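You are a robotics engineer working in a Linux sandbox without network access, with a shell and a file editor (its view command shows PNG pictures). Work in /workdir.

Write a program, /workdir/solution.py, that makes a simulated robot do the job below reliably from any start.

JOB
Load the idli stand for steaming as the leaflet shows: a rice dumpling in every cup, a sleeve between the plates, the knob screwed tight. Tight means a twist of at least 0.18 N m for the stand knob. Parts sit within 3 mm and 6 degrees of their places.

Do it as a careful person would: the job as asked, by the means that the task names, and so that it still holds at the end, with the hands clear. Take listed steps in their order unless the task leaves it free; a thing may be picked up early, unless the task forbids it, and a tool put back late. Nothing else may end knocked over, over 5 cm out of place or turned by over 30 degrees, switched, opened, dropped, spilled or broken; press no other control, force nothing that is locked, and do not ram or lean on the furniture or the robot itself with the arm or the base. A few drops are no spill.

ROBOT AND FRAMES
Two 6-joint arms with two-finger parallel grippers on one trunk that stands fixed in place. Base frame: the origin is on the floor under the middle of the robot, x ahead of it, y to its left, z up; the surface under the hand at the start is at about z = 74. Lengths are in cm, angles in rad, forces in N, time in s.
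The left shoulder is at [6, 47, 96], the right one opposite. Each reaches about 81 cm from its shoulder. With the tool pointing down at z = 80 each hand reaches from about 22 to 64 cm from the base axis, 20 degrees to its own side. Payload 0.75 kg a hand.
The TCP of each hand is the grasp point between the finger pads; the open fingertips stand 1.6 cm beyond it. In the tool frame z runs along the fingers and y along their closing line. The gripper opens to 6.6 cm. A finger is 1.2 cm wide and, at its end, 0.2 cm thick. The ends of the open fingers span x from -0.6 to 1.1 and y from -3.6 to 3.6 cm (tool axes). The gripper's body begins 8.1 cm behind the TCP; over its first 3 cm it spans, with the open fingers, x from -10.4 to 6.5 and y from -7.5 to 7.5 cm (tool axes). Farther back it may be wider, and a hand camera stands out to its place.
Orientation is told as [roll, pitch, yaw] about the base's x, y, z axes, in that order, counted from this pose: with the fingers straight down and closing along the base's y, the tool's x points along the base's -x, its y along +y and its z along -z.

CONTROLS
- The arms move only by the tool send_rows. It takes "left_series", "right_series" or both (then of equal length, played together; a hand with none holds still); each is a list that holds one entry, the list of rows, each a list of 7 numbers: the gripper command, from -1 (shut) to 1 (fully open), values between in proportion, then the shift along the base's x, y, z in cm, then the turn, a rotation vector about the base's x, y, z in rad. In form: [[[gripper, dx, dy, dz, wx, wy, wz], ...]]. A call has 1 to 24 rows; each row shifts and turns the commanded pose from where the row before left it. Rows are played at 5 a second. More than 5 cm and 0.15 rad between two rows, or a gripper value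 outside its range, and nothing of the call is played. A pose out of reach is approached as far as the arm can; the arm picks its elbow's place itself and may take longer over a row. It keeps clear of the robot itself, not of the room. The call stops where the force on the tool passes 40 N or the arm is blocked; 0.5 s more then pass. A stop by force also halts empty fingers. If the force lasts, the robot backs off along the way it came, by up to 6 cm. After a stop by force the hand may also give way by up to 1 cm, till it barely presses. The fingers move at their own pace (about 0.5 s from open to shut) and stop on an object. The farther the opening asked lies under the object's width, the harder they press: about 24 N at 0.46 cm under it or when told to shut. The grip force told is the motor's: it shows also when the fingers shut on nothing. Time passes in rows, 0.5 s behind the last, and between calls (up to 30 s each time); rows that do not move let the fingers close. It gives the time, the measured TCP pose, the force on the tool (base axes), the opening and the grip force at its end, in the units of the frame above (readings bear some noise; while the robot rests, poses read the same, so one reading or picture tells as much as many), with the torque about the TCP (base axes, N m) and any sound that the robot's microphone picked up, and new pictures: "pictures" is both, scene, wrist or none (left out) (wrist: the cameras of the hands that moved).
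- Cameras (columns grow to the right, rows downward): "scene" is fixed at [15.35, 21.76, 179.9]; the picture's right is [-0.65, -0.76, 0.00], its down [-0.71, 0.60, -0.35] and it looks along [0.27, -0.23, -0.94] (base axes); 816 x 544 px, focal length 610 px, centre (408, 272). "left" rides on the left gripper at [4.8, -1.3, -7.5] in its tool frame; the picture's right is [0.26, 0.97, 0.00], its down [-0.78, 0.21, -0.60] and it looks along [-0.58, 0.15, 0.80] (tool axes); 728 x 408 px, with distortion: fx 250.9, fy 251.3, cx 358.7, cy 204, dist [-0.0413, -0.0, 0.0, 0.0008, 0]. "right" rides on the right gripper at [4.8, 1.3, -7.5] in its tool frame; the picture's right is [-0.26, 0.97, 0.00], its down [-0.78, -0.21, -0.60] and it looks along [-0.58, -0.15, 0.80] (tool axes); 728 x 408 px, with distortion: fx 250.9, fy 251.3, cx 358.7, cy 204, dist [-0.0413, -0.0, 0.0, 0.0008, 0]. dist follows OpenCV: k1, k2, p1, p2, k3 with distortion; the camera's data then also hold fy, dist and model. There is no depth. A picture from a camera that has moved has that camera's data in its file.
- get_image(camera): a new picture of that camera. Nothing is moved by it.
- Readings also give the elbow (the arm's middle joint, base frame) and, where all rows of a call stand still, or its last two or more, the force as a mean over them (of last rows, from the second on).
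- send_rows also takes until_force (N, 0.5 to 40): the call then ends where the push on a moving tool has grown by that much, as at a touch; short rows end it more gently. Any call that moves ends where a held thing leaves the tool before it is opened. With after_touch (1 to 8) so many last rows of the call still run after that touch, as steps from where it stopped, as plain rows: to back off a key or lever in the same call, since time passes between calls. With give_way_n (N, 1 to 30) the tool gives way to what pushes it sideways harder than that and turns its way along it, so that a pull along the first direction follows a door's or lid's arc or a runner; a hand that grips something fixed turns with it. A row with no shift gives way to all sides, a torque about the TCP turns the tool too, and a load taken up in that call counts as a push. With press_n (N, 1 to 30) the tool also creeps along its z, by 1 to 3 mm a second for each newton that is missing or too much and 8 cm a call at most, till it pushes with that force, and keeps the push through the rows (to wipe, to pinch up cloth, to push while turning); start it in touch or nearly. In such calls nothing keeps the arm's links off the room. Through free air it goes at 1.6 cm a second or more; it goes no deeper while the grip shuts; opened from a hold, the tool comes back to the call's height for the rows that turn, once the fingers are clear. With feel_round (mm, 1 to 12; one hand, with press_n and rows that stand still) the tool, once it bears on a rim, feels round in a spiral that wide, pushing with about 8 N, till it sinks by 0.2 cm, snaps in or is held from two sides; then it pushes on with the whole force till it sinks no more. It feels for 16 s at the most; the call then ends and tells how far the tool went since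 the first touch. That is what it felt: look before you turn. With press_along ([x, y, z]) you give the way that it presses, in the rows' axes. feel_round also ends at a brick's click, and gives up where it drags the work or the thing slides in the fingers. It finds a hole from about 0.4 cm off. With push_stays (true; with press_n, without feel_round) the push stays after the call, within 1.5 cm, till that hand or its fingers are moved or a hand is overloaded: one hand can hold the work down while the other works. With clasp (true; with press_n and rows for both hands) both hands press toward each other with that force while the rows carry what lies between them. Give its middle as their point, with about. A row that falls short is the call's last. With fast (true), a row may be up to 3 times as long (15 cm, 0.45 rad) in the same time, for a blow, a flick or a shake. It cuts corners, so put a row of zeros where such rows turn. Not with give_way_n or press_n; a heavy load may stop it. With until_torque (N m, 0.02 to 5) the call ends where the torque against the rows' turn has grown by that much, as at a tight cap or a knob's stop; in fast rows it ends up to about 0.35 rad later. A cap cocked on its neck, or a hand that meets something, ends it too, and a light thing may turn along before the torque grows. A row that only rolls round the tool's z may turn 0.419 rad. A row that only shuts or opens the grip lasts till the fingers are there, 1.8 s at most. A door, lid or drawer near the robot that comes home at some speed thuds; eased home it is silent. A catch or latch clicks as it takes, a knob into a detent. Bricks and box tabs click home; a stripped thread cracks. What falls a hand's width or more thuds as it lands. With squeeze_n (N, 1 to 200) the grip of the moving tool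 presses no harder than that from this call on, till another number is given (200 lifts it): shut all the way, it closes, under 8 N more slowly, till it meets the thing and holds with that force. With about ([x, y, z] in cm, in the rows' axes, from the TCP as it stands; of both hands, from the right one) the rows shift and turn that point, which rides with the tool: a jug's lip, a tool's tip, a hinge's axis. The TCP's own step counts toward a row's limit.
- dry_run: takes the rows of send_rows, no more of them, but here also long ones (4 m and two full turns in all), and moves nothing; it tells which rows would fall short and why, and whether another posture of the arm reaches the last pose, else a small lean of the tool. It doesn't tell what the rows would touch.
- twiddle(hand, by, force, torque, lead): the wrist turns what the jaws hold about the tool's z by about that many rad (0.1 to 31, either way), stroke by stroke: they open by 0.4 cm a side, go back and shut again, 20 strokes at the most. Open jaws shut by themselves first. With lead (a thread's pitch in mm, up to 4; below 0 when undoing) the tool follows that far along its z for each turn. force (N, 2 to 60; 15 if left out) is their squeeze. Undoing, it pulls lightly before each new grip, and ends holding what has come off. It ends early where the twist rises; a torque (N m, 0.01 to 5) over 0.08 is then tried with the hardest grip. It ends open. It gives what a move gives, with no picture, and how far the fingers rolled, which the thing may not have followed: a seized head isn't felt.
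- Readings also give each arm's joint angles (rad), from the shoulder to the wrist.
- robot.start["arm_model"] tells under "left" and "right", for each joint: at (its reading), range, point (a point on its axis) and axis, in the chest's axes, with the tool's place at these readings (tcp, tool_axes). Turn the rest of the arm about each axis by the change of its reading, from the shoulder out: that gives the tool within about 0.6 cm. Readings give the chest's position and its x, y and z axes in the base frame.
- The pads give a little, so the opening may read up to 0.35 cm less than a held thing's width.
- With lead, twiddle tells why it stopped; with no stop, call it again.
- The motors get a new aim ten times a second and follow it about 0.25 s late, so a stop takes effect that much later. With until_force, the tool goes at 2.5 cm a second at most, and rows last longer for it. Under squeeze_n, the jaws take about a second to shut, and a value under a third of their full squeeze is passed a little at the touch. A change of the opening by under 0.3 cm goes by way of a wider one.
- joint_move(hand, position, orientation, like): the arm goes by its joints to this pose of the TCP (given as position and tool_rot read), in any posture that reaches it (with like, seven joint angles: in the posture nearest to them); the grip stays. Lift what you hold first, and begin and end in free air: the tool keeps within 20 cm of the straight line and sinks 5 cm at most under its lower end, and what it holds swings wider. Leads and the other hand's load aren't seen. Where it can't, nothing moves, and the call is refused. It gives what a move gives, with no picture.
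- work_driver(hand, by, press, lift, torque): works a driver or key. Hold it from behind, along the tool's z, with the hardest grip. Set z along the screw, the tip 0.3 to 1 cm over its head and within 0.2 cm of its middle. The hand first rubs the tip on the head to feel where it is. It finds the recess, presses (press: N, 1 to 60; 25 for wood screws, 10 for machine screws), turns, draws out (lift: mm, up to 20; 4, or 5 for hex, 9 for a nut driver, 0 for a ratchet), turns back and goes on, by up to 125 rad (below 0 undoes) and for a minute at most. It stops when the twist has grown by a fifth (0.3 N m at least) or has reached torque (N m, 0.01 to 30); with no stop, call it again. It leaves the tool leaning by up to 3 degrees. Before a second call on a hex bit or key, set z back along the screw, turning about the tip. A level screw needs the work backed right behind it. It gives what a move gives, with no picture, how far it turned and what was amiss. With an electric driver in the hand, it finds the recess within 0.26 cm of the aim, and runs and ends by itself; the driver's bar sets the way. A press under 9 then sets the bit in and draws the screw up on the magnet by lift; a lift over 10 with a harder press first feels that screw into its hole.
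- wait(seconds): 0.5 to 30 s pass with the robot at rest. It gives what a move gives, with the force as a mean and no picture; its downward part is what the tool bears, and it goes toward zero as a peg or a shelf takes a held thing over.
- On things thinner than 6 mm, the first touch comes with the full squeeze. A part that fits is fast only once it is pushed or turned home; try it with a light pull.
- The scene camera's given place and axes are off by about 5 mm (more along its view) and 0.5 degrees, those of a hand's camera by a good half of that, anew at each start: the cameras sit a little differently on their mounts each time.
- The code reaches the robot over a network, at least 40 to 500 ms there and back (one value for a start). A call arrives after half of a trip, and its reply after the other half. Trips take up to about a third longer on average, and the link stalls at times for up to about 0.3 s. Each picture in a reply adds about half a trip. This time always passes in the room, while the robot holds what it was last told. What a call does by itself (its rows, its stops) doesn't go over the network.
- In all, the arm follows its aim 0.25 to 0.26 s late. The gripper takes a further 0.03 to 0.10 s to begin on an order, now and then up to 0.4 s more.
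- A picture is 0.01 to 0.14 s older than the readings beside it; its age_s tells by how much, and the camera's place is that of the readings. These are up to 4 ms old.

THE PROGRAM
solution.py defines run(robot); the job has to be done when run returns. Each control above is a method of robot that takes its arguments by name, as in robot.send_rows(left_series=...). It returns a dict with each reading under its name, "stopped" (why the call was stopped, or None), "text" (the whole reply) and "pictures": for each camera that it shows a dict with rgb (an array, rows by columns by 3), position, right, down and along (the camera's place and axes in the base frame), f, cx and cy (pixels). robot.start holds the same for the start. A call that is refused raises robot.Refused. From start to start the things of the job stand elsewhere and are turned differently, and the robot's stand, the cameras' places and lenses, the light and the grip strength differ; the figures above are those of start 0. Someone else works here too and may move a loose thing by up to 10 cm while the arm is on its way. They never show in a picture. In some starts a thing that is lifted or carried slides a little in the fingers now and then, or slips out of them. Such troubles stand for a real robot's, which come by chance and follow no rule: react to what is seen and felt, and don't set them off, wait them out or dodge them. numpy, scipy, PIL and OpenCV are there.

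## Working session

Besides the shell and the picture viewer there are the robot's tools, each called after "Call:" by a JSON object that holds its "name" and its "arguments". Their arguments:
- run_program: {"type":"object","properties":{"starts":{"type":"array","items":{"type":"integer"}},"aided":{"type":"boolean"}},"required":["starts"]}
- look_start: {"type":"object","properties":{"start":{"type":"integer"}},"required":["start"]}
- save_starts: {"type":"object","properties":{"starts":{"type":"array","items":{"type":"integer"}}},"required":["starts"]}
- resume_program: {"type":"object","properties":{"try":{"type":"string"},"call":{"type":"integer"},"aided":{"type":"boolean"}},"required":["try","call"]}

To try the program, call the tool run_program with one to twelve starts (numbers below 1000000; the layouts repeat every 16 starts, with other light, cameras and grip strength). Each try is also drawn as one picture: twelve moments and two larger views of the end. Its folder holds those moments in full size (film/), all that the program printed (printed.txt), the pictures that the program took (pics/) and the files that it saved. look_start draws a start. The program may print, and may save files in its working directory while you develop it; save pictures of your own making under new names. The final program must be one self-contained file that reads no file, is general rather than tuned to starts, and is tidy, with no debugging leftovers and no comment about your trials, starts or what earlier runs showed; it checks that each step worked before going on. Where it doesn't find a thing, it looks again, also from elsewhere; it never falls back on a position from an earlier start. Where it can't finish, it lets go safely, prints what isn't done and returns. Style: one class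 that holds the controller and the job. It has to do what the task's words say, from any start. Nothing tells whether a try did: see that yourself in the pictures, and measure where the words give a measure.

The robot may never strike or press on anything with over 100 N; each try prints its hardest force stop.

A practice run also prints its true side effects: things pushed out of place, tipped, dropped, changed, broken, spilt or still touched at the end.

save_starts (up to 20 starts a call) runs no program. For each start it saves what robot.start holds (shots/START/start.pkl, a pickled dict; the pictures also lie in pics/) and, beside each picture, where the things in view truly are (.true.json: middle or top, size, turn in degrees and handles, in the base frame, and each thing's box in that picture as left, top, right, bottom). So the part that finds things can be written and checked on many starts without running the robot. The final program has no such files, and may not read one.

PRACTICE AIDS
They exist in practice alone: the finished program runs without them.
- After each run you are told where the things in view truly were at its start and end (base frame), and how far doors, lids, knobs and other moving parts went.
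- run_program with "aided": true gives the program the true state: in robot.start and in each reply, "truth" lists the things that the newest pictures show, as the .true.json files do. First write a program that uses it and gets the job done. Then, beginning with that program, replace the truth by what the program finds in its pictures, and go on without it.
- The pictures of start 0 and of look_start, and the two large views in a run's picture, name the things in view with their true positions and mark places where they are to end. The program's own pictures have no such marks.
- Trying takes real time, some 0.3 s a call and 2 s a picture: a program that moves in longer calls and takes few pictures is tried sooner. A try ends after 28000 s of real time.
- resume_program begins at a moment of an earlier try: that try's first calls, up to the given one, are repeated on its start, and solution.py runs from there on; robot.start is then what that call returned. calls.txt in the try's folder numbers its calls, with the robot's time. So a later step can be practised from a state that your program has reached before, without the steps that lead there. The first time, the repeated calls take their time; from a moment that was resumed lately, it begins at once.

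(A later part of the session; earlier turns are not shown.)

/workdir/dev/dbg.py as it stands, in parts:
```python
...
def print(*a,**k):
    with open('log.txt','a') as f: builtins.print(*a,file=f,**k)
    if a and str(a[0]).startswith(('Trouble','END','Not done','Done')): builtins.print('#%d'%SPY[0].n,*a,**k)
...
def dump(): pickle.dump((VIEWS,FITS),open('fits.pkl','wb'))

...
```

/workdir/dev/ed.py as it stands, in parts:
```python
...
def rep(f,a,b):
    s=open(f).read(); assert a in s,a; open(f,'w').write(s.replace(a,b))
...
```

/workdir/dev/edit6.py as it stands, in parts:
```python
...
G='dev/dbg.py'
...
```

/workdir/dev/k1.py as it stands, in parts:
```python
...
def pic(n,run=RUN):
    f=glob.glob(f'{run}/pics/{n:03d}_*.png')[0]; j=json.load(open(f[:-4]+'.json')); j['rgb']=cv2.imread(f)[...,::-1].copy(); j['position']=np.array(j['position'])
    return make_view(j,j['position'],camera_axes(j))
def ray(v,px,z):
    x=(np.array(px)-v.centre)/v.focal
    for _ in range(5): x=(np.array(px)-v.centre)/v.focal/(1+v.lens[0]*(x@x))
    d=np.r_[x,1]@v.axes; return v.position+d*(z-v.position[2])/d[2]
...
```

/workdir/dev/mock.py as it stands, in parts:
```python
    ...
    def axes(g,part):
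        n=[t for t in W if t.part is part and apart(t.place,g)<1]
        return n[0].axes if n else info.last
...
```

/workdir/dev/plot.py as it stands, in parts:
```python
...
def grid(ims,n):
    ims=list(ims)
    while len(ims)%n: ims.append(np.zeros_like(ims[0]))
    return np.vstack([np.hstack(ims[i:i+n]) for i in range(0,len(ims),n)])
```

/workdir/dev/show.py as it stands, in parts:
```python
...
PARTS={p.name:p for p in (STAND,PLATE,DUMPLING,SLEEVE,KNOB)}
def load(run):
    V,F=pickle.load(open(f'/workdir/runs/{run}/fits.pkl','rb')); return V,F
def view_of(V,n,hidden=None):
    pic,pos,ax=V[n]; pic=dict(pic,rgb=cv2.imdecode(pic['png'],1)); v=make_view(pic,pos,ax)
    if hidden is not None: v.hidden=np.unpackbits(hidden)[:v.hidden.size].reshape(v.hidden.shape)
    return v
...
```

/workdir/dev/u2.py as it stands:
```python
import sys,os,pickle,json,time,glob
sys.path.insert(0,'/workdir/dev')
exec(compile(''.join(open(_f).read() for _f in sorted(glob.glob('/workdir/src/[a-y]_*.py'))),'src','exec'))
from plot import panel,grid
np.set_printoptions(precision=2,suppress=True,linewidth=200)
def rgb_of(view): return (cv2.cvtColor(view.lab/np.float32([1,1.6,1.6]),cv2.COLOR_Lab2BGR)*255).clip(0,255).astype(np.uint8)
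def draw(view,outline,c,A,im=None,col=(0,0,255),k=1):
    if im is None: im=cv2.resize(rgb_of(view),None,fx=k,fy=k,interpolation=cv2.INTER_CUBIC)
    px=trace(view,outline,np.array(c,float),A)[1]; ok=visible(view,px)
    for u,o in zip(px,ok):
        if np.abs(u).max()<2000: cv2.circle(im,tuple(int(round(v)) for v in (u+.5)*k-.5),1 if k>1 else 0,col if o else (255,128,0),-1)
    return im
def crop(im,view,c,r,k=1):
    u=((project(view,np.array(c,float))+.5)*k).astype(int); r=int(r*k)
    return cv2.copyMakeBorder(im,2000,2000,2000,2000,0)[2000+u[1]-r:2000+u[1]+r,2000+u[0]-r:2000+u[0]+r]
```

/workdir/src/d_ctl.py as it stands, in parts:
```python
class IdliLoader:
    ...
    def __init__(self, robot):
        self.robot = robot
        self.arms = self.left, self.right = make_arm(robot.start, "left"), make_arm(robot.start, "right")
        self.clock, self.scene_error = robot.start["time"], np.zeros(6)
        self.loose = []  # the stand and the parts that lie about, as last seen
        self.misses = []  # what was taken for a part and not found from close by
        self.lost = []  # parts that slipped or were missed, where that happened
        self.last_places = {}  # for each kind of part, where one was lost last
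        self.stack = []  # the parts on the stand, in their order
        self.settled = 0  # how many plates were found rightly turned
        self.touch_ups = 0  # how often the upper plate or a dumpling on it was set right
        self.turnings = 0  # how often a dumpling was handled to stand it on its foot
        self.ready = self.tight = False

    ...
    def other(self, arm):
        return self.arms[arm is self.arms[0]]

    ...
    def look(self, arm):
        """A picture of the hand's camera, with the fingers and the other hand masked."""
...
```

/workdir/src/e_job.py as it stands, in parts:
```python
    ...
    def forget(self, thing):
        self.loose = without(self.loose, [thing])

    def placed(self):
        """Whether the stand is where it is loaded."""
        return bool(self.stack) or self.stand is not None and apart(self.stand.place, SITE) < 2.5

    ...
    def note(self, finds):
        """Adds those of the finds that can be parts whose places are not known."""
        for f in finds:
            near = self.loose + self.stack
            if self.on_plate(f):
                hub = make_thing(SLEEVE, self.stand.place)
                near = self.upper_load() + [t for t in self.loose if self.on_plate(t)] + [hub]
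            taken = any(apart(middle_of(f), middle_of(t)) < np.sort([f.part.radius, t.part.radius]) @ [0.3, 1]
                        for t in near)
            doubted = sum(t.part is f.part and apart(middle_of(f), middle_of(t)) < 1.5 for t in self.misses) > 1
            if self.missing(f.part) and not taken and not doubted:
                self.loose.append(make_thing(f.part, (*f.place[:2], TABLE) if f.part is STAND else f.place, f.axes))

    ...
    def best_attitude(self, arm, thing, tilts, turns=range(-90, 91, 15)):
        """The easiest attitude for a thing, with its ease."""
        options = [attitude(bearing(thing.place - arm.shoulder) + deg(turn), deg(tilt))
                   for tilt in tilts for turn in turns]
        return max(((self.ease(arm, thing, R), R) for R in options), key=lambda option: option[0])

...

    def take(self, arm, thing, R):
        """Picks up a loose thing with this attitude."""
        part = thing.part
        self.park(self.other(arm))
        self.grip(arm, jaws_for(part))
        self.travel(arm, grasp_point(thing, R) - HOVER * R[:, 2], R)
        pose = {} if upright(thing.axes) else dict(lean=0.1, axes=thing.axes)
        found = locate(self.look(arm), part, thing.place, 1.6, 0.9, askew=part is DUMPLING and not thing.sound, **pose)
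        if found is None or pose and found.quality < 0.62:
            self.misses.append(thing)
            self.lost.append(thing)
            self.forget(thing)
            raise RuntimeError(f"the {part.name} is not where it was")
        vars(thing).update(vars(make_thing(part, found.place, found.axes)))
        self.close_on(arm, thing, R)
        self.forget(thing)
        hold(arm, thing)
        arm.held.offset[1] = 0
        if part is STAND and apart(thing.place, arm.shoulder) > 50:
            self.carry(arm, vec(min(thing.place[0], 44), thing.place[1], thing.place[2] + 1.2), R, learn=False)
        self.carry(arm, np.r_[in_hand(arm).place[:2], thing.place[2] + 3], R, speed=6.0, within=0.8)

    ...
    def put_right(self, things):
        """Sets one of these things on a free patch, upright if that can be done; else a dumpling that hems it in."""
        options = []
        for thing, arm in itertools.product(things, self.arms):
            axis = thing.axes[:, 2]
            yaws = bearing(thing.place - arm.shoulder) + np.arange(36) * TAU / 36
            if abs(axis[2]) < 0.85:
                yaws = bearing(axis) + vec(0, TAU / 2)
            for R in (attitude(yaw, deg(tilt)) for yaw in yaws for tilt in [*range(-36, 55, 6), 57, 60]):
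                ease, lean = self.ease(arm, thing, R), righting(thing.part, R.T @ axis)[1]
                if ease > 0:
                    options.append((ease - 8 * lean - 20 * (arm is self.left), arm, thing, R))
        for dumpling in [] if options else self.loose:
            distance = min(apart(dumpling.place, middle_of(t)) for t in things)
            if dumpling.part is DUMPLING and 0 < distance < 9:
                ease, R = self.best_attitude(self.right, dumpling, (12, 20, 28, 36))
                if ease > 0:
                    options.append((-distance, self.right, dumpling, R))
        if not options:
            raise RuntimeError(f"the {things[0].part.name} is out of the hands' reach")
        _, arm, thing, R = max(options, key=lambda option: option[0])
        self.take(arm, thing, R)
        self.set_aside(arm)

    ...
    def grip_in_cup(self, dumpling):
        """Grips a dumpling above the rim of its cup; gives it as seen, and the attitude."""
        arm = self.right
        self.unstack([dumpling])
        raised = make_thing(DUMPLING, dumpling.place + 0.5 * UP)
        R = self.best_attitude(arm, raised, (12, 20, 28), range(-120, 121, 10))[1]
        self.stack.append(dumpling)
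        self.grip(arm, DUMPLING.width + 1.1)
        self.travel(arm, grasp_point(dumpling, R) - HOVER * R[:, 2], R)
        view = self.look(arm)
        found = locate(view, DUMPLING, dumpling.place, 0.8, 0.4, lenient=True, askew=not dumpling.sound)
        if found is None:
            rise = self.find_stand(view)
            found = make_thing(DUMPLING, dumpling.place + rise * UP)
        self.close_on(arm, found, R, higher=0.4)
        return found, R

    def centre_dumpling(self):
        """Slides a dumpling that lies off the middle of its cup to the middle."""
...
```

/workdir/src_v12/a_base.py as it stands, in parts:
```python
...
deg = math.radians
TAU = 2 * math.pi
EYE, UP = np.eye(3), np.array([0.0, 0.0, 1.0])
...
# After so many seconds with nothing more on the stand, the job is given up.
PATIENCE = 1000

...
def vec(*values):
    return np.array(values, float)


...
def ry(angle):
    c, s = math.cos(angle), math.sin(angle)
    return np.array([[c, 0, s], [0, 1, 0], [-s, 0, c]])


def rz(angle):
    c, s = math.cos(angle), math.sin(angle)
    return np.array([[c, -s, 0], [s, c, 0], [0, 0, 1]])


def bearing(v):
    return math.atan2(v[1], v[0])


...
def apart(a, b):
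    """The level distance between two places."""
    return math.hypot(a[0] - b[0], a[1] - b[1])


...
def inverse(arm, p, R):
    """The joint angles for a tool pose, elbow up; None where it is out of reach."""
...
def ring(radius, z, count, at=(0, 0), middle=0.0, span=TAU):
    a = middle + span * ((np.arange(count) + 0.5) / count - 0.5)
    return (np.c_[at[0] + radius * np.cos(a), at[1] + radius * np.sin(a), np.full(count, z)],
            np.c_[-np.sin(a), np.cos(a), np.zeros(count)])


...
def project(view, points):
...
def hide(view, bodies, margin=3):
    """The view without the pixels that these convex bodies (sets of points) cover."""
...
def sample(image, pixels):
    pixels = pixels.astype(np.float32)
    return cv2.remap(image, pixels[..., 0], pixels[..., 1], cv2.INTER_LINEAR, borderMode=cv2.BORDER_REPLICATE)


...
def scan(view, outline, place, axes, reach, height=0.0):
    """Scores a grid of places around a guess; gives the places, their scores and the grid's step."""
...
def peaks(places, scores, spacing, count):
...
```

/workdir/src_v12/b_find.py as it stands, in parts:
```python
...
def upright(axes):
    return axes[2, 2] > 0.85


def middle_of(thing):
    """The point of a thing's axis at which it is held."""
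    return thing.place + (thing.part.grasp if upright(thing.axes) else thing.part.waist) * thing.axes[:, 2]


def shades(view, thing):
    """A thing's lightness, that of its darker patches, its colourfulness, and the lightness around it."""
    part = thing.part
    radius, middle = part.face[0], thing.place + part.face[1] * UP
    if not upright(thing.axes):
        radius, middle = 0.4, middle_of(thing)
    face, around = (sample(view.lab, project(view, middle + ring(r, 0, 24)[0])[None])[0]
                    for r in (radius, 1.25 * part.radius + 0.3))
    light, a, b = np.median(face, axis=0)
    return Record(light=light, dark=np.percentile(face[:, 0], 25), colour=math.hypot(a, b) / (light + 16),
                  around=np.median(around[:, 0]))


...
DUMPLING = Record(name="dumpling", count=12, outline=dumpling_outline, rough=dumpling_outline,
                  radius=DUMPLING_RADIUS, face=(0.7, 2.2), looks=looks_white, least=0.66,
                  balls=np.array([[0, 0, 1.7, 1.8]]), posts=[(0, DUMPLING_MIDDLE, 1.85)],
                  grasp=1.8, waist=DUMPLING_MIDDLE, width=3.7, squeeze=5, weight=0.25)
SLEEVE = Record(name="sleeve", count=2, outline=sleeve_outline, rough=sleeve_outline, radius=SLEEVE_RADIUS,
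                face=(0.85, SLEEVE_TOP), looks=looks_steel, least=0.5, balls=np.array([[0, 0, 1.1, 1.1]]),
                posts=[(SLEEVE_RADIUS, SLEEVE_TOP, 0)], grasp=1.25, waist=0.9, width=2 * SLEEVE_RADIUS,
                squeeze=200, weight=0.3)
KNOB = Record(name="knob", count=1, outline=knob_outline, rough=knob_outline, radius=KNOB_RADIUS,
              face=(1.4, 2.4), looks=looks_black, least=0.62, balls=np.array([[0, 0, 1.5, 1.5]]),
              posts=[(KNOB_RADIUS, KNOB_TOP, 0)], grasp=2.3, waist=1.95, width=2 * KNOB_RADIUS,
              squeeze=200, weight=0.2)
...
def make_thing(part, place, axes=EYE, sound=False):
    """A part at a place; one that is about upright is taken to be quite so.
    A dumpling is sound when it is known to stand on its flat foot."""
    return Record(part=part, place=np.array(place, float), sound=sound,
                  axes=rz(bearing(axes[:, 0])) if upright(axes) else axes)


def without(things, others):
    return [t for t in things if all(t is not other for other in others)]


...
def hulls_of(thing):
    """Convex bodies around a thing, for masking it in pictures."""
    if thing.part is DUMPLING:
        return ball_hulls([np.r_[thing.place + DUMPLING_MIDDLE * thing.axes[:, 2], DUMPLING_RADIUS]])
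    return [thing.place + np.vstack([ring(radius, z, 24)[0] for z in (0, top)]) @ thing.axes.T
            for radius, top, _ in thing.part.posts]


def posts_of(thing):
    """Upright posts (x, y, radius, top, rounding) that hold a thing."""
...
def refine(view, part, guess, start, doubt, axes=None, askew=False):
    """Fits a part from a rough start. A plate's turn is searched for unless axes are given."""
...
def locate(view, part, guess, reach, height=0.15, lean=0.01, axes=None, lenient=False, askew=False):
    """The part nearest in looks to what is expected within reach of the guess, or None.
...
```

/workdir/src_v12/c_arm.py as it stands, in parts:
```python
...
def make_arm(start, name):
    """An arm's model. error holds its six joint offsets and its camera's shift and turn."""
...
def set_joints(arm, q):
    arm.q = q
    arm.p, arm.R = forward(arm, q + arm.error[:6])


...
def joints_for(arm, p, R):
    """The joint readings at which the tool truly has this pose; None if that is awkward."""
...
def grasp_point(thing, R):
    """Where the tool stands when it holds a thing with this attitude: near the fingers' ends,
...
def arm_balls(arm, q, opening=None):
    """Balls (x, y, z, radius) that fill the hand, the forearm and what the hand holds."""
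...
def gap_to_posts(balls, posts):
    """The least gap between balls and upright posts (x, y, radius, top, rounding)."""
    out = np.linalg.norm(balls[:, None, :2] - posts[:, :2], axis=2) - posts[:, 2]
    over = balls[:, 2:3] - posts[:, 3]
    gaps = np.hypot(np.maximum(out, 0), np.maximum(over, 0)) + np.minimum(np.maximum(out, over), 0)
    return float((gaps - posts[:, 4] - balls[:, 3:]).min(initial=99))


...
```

```bash
cd /workdir/dev; cat > k2.py <<'EOF'
from show import *
from multiprocessing import Pool
def one(run):
    V,F=load(run); out=[]; N=0
    for n,name,guess,f,hid,extra in F:
        if name not in ('dumpling','sleeve','knob') or not f or extra[0][:2]!=(1.6,.9): continue
        N+=1; v=view_of(V,n,hid); t=make_thing(PARTS[name],f[0],f[1]); v=hide(v,hulls_of(t))
        for part in (DUMPLING,SLEEVE,KNOB):
            t0=time.process_time(); g=u2.locate(v,part,t.place,5.0,.5); dt=time.process_time()-t0
            if g: out.append((run,n,name,part.name,round(apart(g.place,t.place),1),round(g.place[2]-t.place[2],2),round(g.quality,2),round(g.seen,2),round(dt,2)))
    return N,out
if __name__=='__main__':
    runs=[r.split('/')[-2] for r in sorted(glob.glob('/workdir/runs/03[0178]*/fits.pkl'))]
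    with Pool(2) as P: R=P.map(one,runs)
    O=sum([r[1] for r in R],[]); print(sum(r[0] for r in R),len(O),np.mean([o[-1] for o in O])); pickle.dump(O,open('k2.pkl','wb'))
    for p in ('dumpling','sleeve','knob'):
        S=[o for o in O if o[3]==p]; print(p,len(S),np.histogram([o[6] for o in S],[0,.55,.6,.65,.7,.75,.8,.85,.9,1.01])[0])
        for o in sorted([o for o in S if p!='dumpling' or o[4]<5.5],key=lambda o:-o[6])[:14]: print('  ',o)
EOF
time python3 k2.py; cat > k3.py <<'EOF'
from k1 import *
v=pic(270); t=u2.locate(v,SLEEVE,ray(v,(355,115),75.8)-.9*UP,1.6,.9); print(t.place,t.quality); v=hide(v,hulls_of(t))
for part in (DUMPLING,SLEEVE,KNOB):
    g=u2.locate(v,part,t.place,5.,.5); print(part.name,g and (g.place,g.quality,g.seen))
EOF
python3 k3.py
```

```text
812 95 0.04621052631578946
dumpling 7 [0 0 0 0 0 0 0 1 6]
   ('038_start101', 168, 'dumpling', 'dumpling', 5.3, np.float64(-0.0), np.float64(0.99), np.float64(0.52), 0.05)
   ('038_start94', 168, 'dumpling', 'dumpling', 4.5, np.float64(0.01), np.float64(0.99), np.float64(0.5), 0.05)
   ('031_start84', 428, 'dumpling', 'dumpling', 3.6, np.float64(-0.02), np.float64(0.98), np.float64(0.65), 0.05)
   ('038_start101', 142, 'dumpling', 'dumpling', 5.1, np.float64(0.02), np.float64(0.98), np.float64(0.72), 0.05)
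   ('031_start88', 186, 'dumpling', 'dumpling', 4.0, np.float64(-0.0), np.float64(0.96), np.float64(0.6), 0.05)
sleeve 42 [10  8  5  1  1  1  1  6  9]
   ('037_start1060', 146, 'dumpling', 'sleeve', 4.0, np.float64(-0.18), np.float64(0.96), np.float64(0.63), 0.05)
   ('030_start78', 159, 'dumpling', 'sleeve', 4.7, np.float64(-0.24), np.float64(0.93), np.float64(0.81), 0.04)
   ('030_start81', 132, 'dumpling', 'sleeve', 7.6, np.float64(-0.26), np.float64(0.91), np.float64(0.54), 0.04)
   ('030_start71', 114, 'dumpling', 'sleeve', 8.1, np.float64(-0.29), np.float64(0.9), np.float64(1.0), 0.04)
   ('030_start81', 112, 'dumpling', 'sleeve', 6.7, np.float64(-0.22), np.float64(0.9), np.float64(0.61), 0.04)
   ('031_start87', 109, 'dumpling', 'sleeve', 8.1, np.float64(-0.3), np.float64(0.9), np.float64(1.0), 0.04)
   ('037_start1072', 243, 'sleeve', 'sleeve', 5.8, np.float64(-0.03), np.float64(0.9), np.float64(0.64), 0.05)
   ('038_start97', 129, 'dumpling', 'sleeve', 6.8, np.float64(-0.23), np.float64(0.9), np.float64(0.86), 0.04)
   ('038_start98', 132, 'dumpling', 'sleeve', 4.7, np.float64(-0.2), np.float64(0.9), np.float64(0.85), 0.04)
   ('030_start80', 227, 'sleeve', 'sleeve', 5.7, np.float64(0.0), np.float64(0.89), np.float64(0.68), 0.04)
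   ('037_start1056', 201, 'sleeve', 'sleeve', 5.7, np.float64(0.0), np.float64(0.88), np.float64(0.61), 0.04)
   ('038_start103', 163, 'dumpling', 'sleeve', 6.5, np.float64(-0.29), np.float64(0.88), np.float64(0.78), 0.04)
   ('038_start96', 171, 'sleeve', 'sleeve', 5.8, np.float64(-0.01), np.float64(0.88), np.float64(0.81), 0.04)
   ('038_start103', 145, 'dumpling', 'sleeve', 8.1, np.float64(-0.23), np.float64(0.87), np.float64(1.0), 0.04)
knob 46 [ 0  0  6 15  8  3  1  2 11]
   ('031_start86', 147, 'dumpling', 'knob', 7.5, np.float64(-0.35), np.float64(0.97), np.float64(1.0), 0.05)
   ('037_start1013', 98, 'dumpling', 'knob', 7.0, np.float64(-0.27), np.float64(0.97), np.float64(1.0), 0.05)
   ('037_start1062', 131, 'dumpling', 'knob', 7.6, np.float64(-0.39), np.float64(0.97), np.float64(1.0), 0.05)
   ('038_start102', 128, 'dumpling', 'knob', 7.4, np.float64(-0.27), np.float64(0.97), np.float64(1.0), 0.04)
   ('030_start76', 267, 'dumpling', 'knob', 7.2, np.float64(-0.26), np.float64(0.96), np.float64(1.0), 0.05)
   ('030_start81', 95, 'dumpling', 'knob', 7.0, np.float64(-0.26), np.float64(0.96), np.float64(1.0), 0.05)
   ('031_start92', 110, 'dumpling', 'knob', 7.3, np.float64(-0.35), np.float64(0.96), np.float64(1.0), 0.05)
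   ('038_start105', 175, 'dumpling', 'knob', 5.6, np.float64(-0.24), np.float64(0.96), np.float64(1.0), 0.05)
   ('031_start85', 91, 'dumpling', 'knob', 6.6, np.float64(0.1), np.float64(0.95), np.float64(0.42), 0.05)
   ('037_start1052', 113, 'dumpling', 'knob', 7.6, np.float64(-0.6), np.float64(0.94), np.float64(1.0), 0.05)
   ('038_start97', 94, 'dumpling', 'knob', 7.3, np.float64(-0.46), np.float64(0.94), np.float64(1.0), 0.05)
   ('037_start1072', 146, 'dumpling', 'knob', 5.7, np.float64(-0.1), np.float64(0.89), np.float64(0.57), 0.05)
   ('037_start1056', 259, 'dumpling', 'knob', 5.7, np.float64(-0.07), np.float64(0.85), np.float64(0.41), 0.05)
   ('030_start79', 93, 'dumpling', 'knob', 4.7, np.float64(0.29), np.float64(0.8), np.float64(0.5), 0.05)
[ 64.55 -16.7   75.21] 0.8163366802668167
dumpling None
sleeve None
knob (array([ 59.91, -18.33,  75.25]), np.float64(0.8524724245071411), np.float64(1.0))
real	1m4.490s
user	1m54.621s
sys	0m8.042s
```

```bash
cd /workdir/dev; cat > k4.py <<'EOF'
from show import *
O=pickle.load(open('k2.pkl','rb')); S=sorted([o for o in O if o[3]!='dumpling' and o[4]<5.8 and o[6]>.71],key=lambda o:-o[6]); ims=[]
for o in S[:21]:
    V,F=load(o[0]); n,name,guess,f,hid,extra=next(x for x in F if x[0]==o[1] and x[1]==o[2]); v=view_of(V,n,hid); t=make_thing(PARTS[name],f[0],f[1]); v=hide(v,hulls_of(t)); g=u2.locate(v,PARTS[o[3]],t.place,5.,.5)
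    im=(255*(rgb_of(v)/255.)**.7).astype(np.uint8); draw(v,g.part.outline,g.place,g.axes,im); im=crop(im,v,g.place+UP,110).copy(); cv2.putText(im,'%s %.2f %.2f %.1f'%(o[3],o[6],o[7],o[4]),(2,16),0,.55,(0,255,255),2); ims.append(im)
print(len(S)); cv2.imwrite('a.png',grid(ims,7))
EOF
python3 k4.py
```

```text
18
```

View /workdir/dev/a.png

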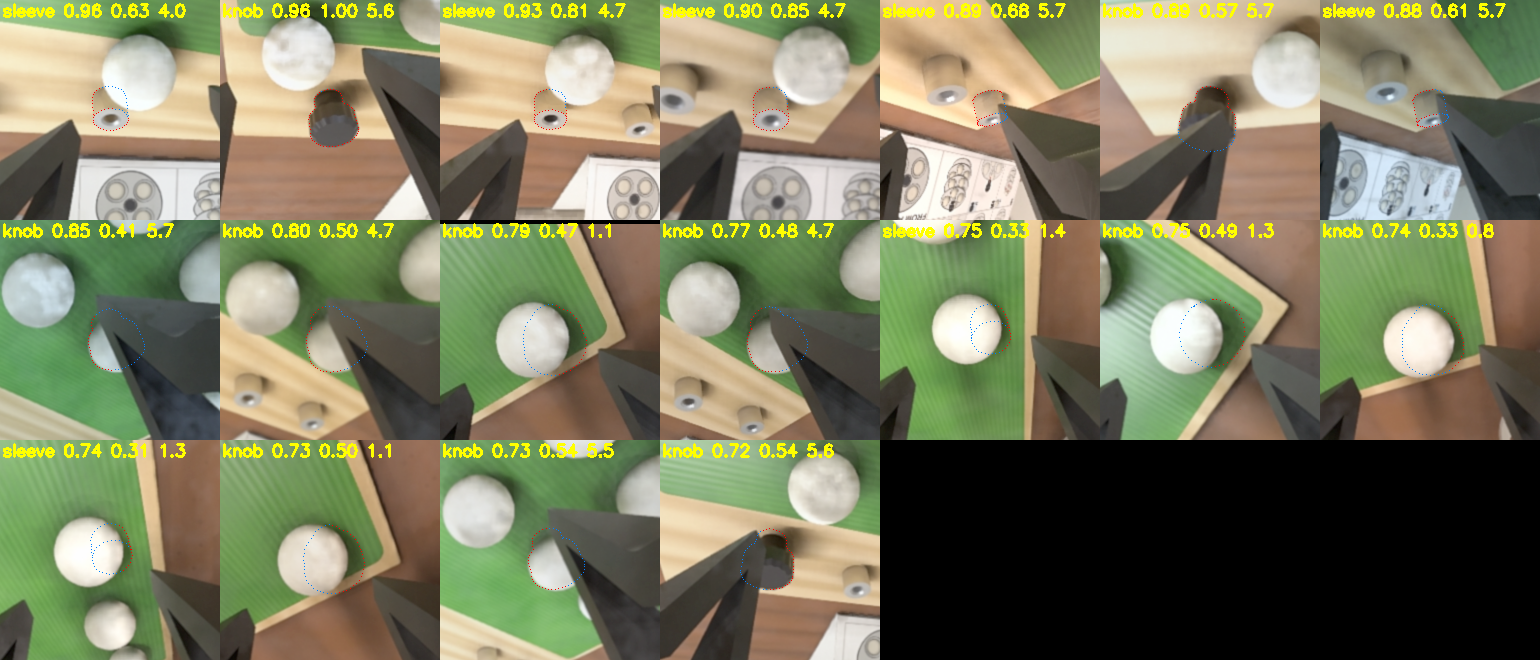

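```bash
cd /workdir; sed -n 1,63p src/c_arm.py; sed -n 108,150p src/c_arm.py; ls shots | head -3; sed -n '240,262p' runs/039_start2011/calls.txt | tr '\n' ';'
```

```text
# ---------------------------------------------------------------- the arms

def make_arm(start, name):
    """An arm's model. error holds its six joint offsets and its camera's shift and turn."""
    model, picture = start["arm_model"][name], start["pictures"][name]
    arm = Record(name=name, sign=1 if name == "left" else -1, side=MIRROR if name == "left" else EYE,
                 shoulder=np.round(start["chest position"], 1) + model["point"][1],
                 limits=np.delete(model["range"], 2, 0).T, error=np.zeros(12),
                 sliding=np.zeros(6), bias=np.zeros(6), load=0.0, opening=OPEN, held=None, gripped=0.0,
                 snags=0, barred=[], adrift=True)
    read(arm, start)
    arm.command = arm.q
    arm.lens_place, arm.lens_axes = arm.R.T @ (picture["position"] - arm.p), camera_axes(picture) @ arm.R
    arm.lens_shift, arm.lens_doubt = measure_mount(make_view(picture, arm.lens_place, arm.lens_axes))
    return arm


def measure_mount(view):
    """How far a hand's camera sits off its told place, by its view of the fingers, and how surely."""
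    places, scores, step = scan(view, finger_outline, np.zeros(3), EYE, 0.9, 0.9)
    best = max((fit(view, finger_outline, np.zeros(3), EYE, [0.3] * 3 + [deg(0.3)] * 3, (5, 4, 3, 2, 2), start)
                for start in peaks(places, scores, 3 * step, 4)), key=lambda f: f.quality)
    if best.quality < 0.6:
        return np.zeros(3), 0.3
    return best.axes.T @ (view.position - best.place) - view.position, 0.06


def read(arm, reply):
    roll, pitch, yaw = reply[arm.name + "_tool_rot"]
    told = np.delete(reply[arm.name + "_joint angles"], 2)
    finer = inverse(arm, vec(*reply[arm.name + "_position"]), rz(yaw) @ ry(pitch) @ rot([roll, 0, 0]) @ DOWN)
    set_joints(arm, finer if finer is not None and np.abs(finer - told).max() < 0.01 else told)
    arm.width = reply[arm.name + "_grip_width"]


def set_joints(arm, q):
    arm.q = q
    arm.p, arm.R = forward(arm, q + arm.error[:6])


def camera_pose(arm, q, error):
    p, R = forward(arm, q + error[:6])
    return p + R @ (arm.lens_place + arm.lens_shift + error[6:9]), arm.lens_axes @ (R @ rot(error[9:])).T


def joints_for(arm, p, R):
    """The joint readings at which the tool truly has this pose; None if that is awkward."""
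    q = inverse(arm, p, R)
    if q is None:
        return None
    q = q - arm.error[:6]
    inside = (q > arm.limits[0] + 0.1).all() and (q < arm.limits[1] - [0.1, 0, 0.1, 0.1, 0.1, 0.1]).all()
    return q if inside and q[2] > ELBOW_BEND + 0.3 and q[4] > 0.15 else None


def droop(arm, q):
    """How far the joints' aims must lie beyond q to hold the arm and its load there."""
    table = levers(q)
    return (table * SAG).sum(1) + arm.load * YIELD * (table @ [UPPER_ARM, FOREARM, HAND])


def arm_balls(arm, q, opening=None):
    """Balls (x, y, z, radius) that fill the hand, the forearm and what the hand holds."""
    half = (opening or arm.width) / 2
    finger = [(-0.1, 0.15, 1.35, 0.25), (0.6, 0.15, 1.35, 0.25), (-0.2, 0.35, 0.2, 0.45), (0.7, 0.35, 0.2, 0.45),
              (-0.3, 0.65, -1.2, 0.7), (0.8, 0.65, -1.2, 0.7), (-0.5, 0.9, -2.6, 0.9), (1.2, 0.9, -2.6, 0.9),
              (-1.0, 1.1, -4.5, 1.2), (2.0, 1.1, -4.3, 1.2)]
    balls = [(x, s * (half + y), z, r) for x, y, z, r in finger for s in (1, -1)]
    balls += [(0, y, -8.3, 1.9) for y in (-6, -4, -2, 0, 2, 4, 6)] + [(0, 0, -z, 3.2) for z in (11.5, 14, 17, 20)]
    balls += [(5.4, -1.3 * arm.sign, -7.8, 1.3), (3.2, -arm.sign, -8.4, 0.8), (-4.5, 0, -12.3, 0.8)]
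    balls += [(x, y, -11.5, 1.8) for x in (-7.3, -9.0) for y in (-1, 1)]
    balls = np.array(balls, float)
    if arm.held:
        load = arm.held.part.balls.copy()
        load[:, :3] = arm.held.offset + load[:, :3] @ arm.held.turn.T
        balls = np.vstack([balls, load])
    p, R = forward(arm, q + arm.error[:6])
    balls[:, :3] = p + balls[:, :3] @ R.T
    back = arm.side @ links(q + arm.error[:6])[2][:, 2]
    return np.vstack([balls, [np.r_[p - HAND * R[:, 2] - d * back, 3.2] for d in range(4, 31, 4)]])


def gap_to_posts(balls, posts):
    """The least gap between balls and upright posts (x, y, radius, top, rounding)."""
    out = np.linalg.norm(balls[:, None, :2] - posts[:, :2], axis=2) - posts[:, 2]
    over = balls[:, 2:3] - posts[:, 3]
    gaps = np.hypot(np.maximum(out, 0), np.maximum(over, 0)) + np.minimum(np.maximum(out, over), 0)
    return float((gaps - posts[:, 4] - balls[:, 3:]).min(initial=99))


def gap_to_balls(balls, others):
    return float((np.linalg.norm(balls[:, None, :3] - others[:, :3], axis=2) - balls[:, 3:] - others[:, 3]).min())


def segment(arm, start, end, jointwise=False):
    """Closely spaced joint readings from one set to another, straight in space or in the joints."""
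    (p0, R0), (p1, R1) = (forward(arm, q + arm.error[:6]) for q in (start, end))
    count = int(max(norm(p1 - p0) / 1.5, np.abs(end - start).max() / 0.08)) + 1
    shares = np.arange(1, count + 1) / count
    if jointwise or np.abs(end - start).max() < 0.05:
        return [start + (end - start) * s for s in shares]
    turn = rotvec(R1 @ R0.T)
    path = [joints_for(arm, p0 + (p1 - p0) * s, rot(turn * s) @ R0) for s in shares[:-1]] + [end]
    if any(q is None for q in path) or np.abs(np.diff([start] + path, axis=0)).max() > 0.3:
0
1
10
240 419.6 s send_rows;241 420.9 s send_rows;242 421.9 s send_rows;243 426.9 s send_rows;244 426.9 s get_image;245 432.1 s send_rows;246 433.5 s send_rows;247 434.8 s send_rows;248 434.9 s get_image;249 436.4 s send_rows;250 437.1 s send_rows;251 439.1 s send_rows;252 440.4 s send_rows;253 441.8 s send_rows;254 443.1 s send_rows;255 444.5 s send_rows;256 445.9 s send_rows;257 446.8 s send_rows;258 448.4 s send_rows;259 454.3 s send_rows;260 455.3 s send_rows;261 455.3 s get_image;262 458.2 s send_rows;
```

```bash
cd /workdir/dev; cat > k5.py <<'EOF'
from k1 import *
st=pickle.load(open('/workdir/shots/11/start.pkl','rb')); arm=make_arm(st,'right')
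v=pic(270); R=v.axes.T@arm.lens_axes; p=v.position-R@arm.lens_place; set_joints(arm,inverse(arm,p,R))
print('tilt',np.degrees(math.acos(-R[2,2])),'yaw',np.degrees(bearing(R[:,2])),p)
t=make_thing(SLEEVE,[64.55,-16.7,75.21]); k=make_thing(KNOB,[59.91,-18.33,75.25]); g=grasp_point(t,R)
for sh in (-4.5*R[:,2],-2.5*R[:,2],0*UP,3*UP):
    q=joints_for(arm,g+sh,R); b=arm_balls(arm,q,4.2); G=[gap_to_posts(x[None],np.array(posts_of(k))) for x in b]; i=int(np.argmin(G)); print(round(G[i],2),i,b[i],R.T@(k.place+3*UP-g-sh))
ims=[]
for n in (259,531,613):
    v=pic(n); im=cv2.resize(rgb_of(v),None,fx=6,fy=6,interpolation=cv2.INTER_CUBIC); ims.append(crop(im,v,vec(60,-19,75),40,6))
v=pic(270); ims.append(cv2.resize((255*(rgb_of(v)/255.)**.6).astype(np.uint8)[0:240,180:420],(480,480)))
cv2.imwrite('a.png',grid(ims,4))
EOF
python3 k5.py
```

```text
tilt 42.76488583312029 yaw -13.819211555724811 [ 60.47 -15.51  81.06]
0.71 3 [ 61.11 -18.17  79.21   0.25] [ 2.08 -2.71  1.29]
-0.16 7 [ 61.55 -18.48  78.52   0.45] [ 2.08 -2.71 -0.71]
-0.75 15 [ 60.86 -18.87  78.4    0.9 ] [ 2.08 -2.71 -3.21]
1.81 11 [ 62.13 -18.93  80.64   0.7 ] [ 4.11 -2.73 -1.01]
```

View /workdir/dev/a.png

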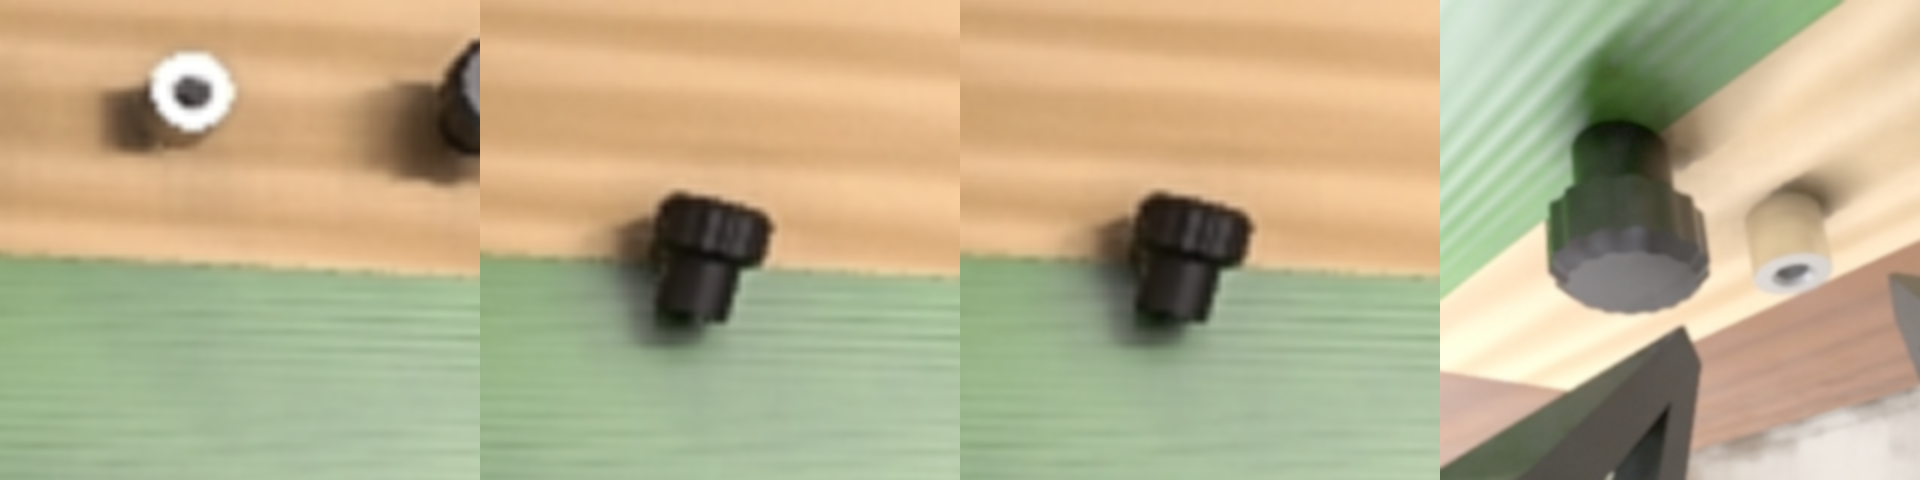

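```bash
cd /workdir/dev; cat > k6.py <<'EOF'
from k1 import *
for n,px in ((675,(352,115)),(982,None),(962,None),(629,(340,115)),(652,(362,120)),(667,(367,110)),(669,(345,108)),(671,(377,92)),(624,(472,35)),(626,(470,92))):
    v=pic(n)
    if px is None:
        g=project(v,vec(30.9,-22.4,75.4)); L=cv2.GaussianBlur(v.lab[...,0],(0,0),8); sub=L[max(int(g[1])-50,0):int(g[1])+50,int(g[0])-50:int(g[0])+50]; i=np.unravel_index(sub.argmin(),sub.shape); px=(int(g[0])-50+i[1],max(int(g[1])-50,0)+i[0])
    m=ray(v,px,75.4 if n>630 else 76.3); R=[]
    for k in range(12):
        ax=rz(k*TAU/12)@ry(deg(83)); g=m-1.6*ax[:,2]
        places,scores,step=scan(v,knob_outline,g,ax,1.6,.9)
        R+=[refine(v,KNOB,g,s,[1.6,1.6,.9,.1,.1,.1],ax) for s in peaks(places,scores,3*step,3)]
    f=max(R,key=lambda f:f.quality); out=[]
    for r in (.4,.7,.9,1.1):
        face=sample(v.lab,project(v,middle_of(f)+ring(r,0,24)[0])[None])[0]; l,a,b=np.median(face,0); out.append('%.1f: %.0f/%.0f c%.2f'%(r,np.percentile(face[:,0],25),l,math.hypot(a,b)/(l+16)))
    print(n,'q%.2f'%f.quality,'around %.0f'%shades(v,f).around,out)
EOF
python3 k6.py
```

```text
675 q0.86 around 39 ['0.4: 35/50 c0.08', '0.7: 18/37 c0.09', '0.9: 19/30 c0.08', '1.1: 16/20 c0.09']
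982 q0.82 around 43 ['0.4: 47/58 c0.08', '0.7: 21/38 c0.08', '0.9: 22/28 c0.08', '1.1: 17/19 c0.11']
962 q0.75 around 51 ['0.4: 10/13 c0.15', '0.7: 10/12 c0.19', '0.9: 10/11 c0.27', '1.1: 9/14 c0.31']
629 q0.91 around 85 ['0.4: 7/11 c0.05', '0.7: 12/16 c0.07', '0.9: 15/18 c0.08', '1.1: 16/20 c0.09']
652 q0.74 around 37 ['0.4: 13/15 c0.08', '0.7: 7/14 c0.11', '0.9: 5/15 c0.11', '1.1: 5/14 c0.16']
667 q0.80 around 38 ['0.4: 18/23 c0.06', '0.7: 7/18 c0.09', '0.9: 6/17 c0.10', '1.1: 5/18 c0.12']
669 q0.80 around 37 ['0.4: 30/37 c0.07', '0.7: 22/24 c0.08', '0.9: 20/26 c0.08', '1.1: 15/20 c0.13']
671 q0.83 around 52 ['0.4: 16/20 c0.10', '0.7: 8/20 c0.10', '0.9: 8/19 c0.13', '1.1: 8/18 c0.18']
624 q0.85 around 55 ['0.4: 13/30 c0.08', '0.7: 6/14 c0.05', '0.9: 8/19 c0.05', '1.1: 14/22 c0.10']
626 q0.86 around 66 ['0.4: 6/20 c0.03', '0.7: 18/31 c0.05', '0.9: 17/23 c0.05', '1.1: 19/22 c0.08']
```

```bash
cd /workdir; python3 - <<'EOF'
import sys; sys.path.insert(0,'dev')
from ed import *
rep(B,"        radius, middle = 0.4, middle_of(thing)\n","        radius, middle = 1.0 if part is KNOB else 0.4, middle_of(thing)\n")
rep(A,"PATIENCE = 1000","PATIENCE = 2000")
rep(J,'''            doubted = sum(t.part is f.part and apart(middle_of(f), middle_of(t)) < 1.5 for t in self.misses) > 1
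''','''            alike = [t for t in self.misses if t.part is f.part and upright(t.axes) == upright(f.axes)]
            doubted = sum(apart(middle_of(f), middle_of(t)) < 1.5 for t in alike) > 1
''')
rep(J,'''    def take(self, arm, thing, R):
''','''    def check_way(self, arm, view, thing, R):
        """Makes sure that no small part stands where none is known, in the way of the fingers to a thing."""
        view = hide(view, [hull for t in self.loose + self.stack for hull in hulls_of(t)])
        for part in (DUMPLING, SLEEVE, KNOB):
            found = locate(view, part, thing.place, 5.0, 0.5)
            if (found and found.quality > 0.78 and found.seen > 0.6
                    and all(apart(found.place, t.place) > 2.5 for t in self.loose + self.misses)):
                self.loose.append(found)
                blocked = self.ease(arm, thing, R) < 0
                self.forget(found)
                if blocked:
                    self.loose = [t for t in self.loose if t is thing or t.part is not part or part is DUMPLING]
                    self.miss(found)
                    raise RuntimeError(f"a {part.name} is in the way")

    def take(self, arm, thing, R):
''')
rep(J,'''        found = locate(self.look(arm), part, thing.place, 1.6, 0.9, askew=part is DUMPLING and not thing.sound, **pose)
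        if found is None or pose and found.quality < 0.62:
            self.misses.append(thing)
            self.lost.append(thing)
            self.forget(thing)
            raise RuntimeError(f"the {part.name} is not where it was")
        vars(thing).update(vars(make_thing(part, found.place, found.axes)))
''','''        view = self.look(arm)
        found = locate(view, part, thing.place, 1.6, 0.9, askew=part is DUMPLING and not thing.sound, **pose)
        if found is None or pose and found.quality < 0.62:
            self.miss(thing)
            raise RuntimeError(f"the {part.name} is not where it was")
        vars(thing).update(vars(make_thing(part, found.place, found.axes, thing.sound)))
        if part.radius < 3 and not pose:
            self.check_way(arm, view, thing, R)
''')
rep(J,'''    def placed(self):
''','''    def miss(self, thing):
        """Notes that a close look differs from what was known at a thing's place, so that it is searched."""
        self.misses.append(thing)
        self.lost.append(thing)
        self.forget(thing)

    def placed(self):
''')
rep(J,'''        """Sets one of these things on a free patch, upright if that can be done; else a dumpling that hems it in."""''','''        """Sets one of these things on a free patch, upright if that can be done; else a part that hems it in."""''')
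rep(J,'''        for dumpling in [] if options else self.loose:
            distance = min(apart(dumpling.place, middle_of(t)) for t in things)
            if dumpling.part is DUMPLING and 0 < distance < 9:
                ease, R = self.best_attitude(self.right, dumpling, (12, 20, 28, 36))
                if ease > 0:
                    options.append((-distance, self.right, dumpling, R))
''','''        for other in [] if options else without(self.loose, things):
            distance = min(apart(other.place, middle_of(t)) for t in things)
            if other.part.radius < 3 and upright(other.axes) and distance < 9:
                ease, R = self.best_attitude(self.right, other, range(12, 53, 8))
                if ease > 0:
                    options.append((-distance, self.right, other, R))
''')
rep(D,"# what was taken for a part and not found from close by","# where a close look differed from what was known")
EOF
grep -n "sound" src/e_job.py; python3 dev/lint.py | grep -v "unused local"
```

```text
66:            t.sound = not self.ready or any(old.sound and apart(old.place, t.place) < 0.8 for old in before)
168:        found = locate(view, part, thing.place, 1.6, 0.9, askew=part is DUMPLING and not thing.sound, **pose)
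172:        vars(thing).update(vars(make_thing(part, found.place, found.axes, thing.sound)))
257:    def unsound(self, things):
259:        return [t for t in things if t.part is DUMPLING and not t.sound and self.turnings < 16]
271:        if not dumpling.sound:
386:        return found and make_thing(part, place, sound=any(t.sound for t in self.stack if norm(t.place - place) < 1))
576:        if self.unsound([dumpling]):
578:        sound = dumpling.sound
586:        self.stack.append(make_thing(DUMPLING, cup, sound=sound))
600:        found = locate(view, DUMPLING, dumpling.place, 0.8, 0.4, lenient=True, askew=not dumpling.sound)
620:        arm, dumpling = self.right, self.unsound(self.upper_load())[0]
705:        if self.unsound(self.upper_load()):
783:        if not all(t.sound for t in self.on_stand(DUMPLING)):
unused globals {'run'}
unused methods {'__init__', 'work'} unknown attrs set()
long lines 0 lines 1928
```

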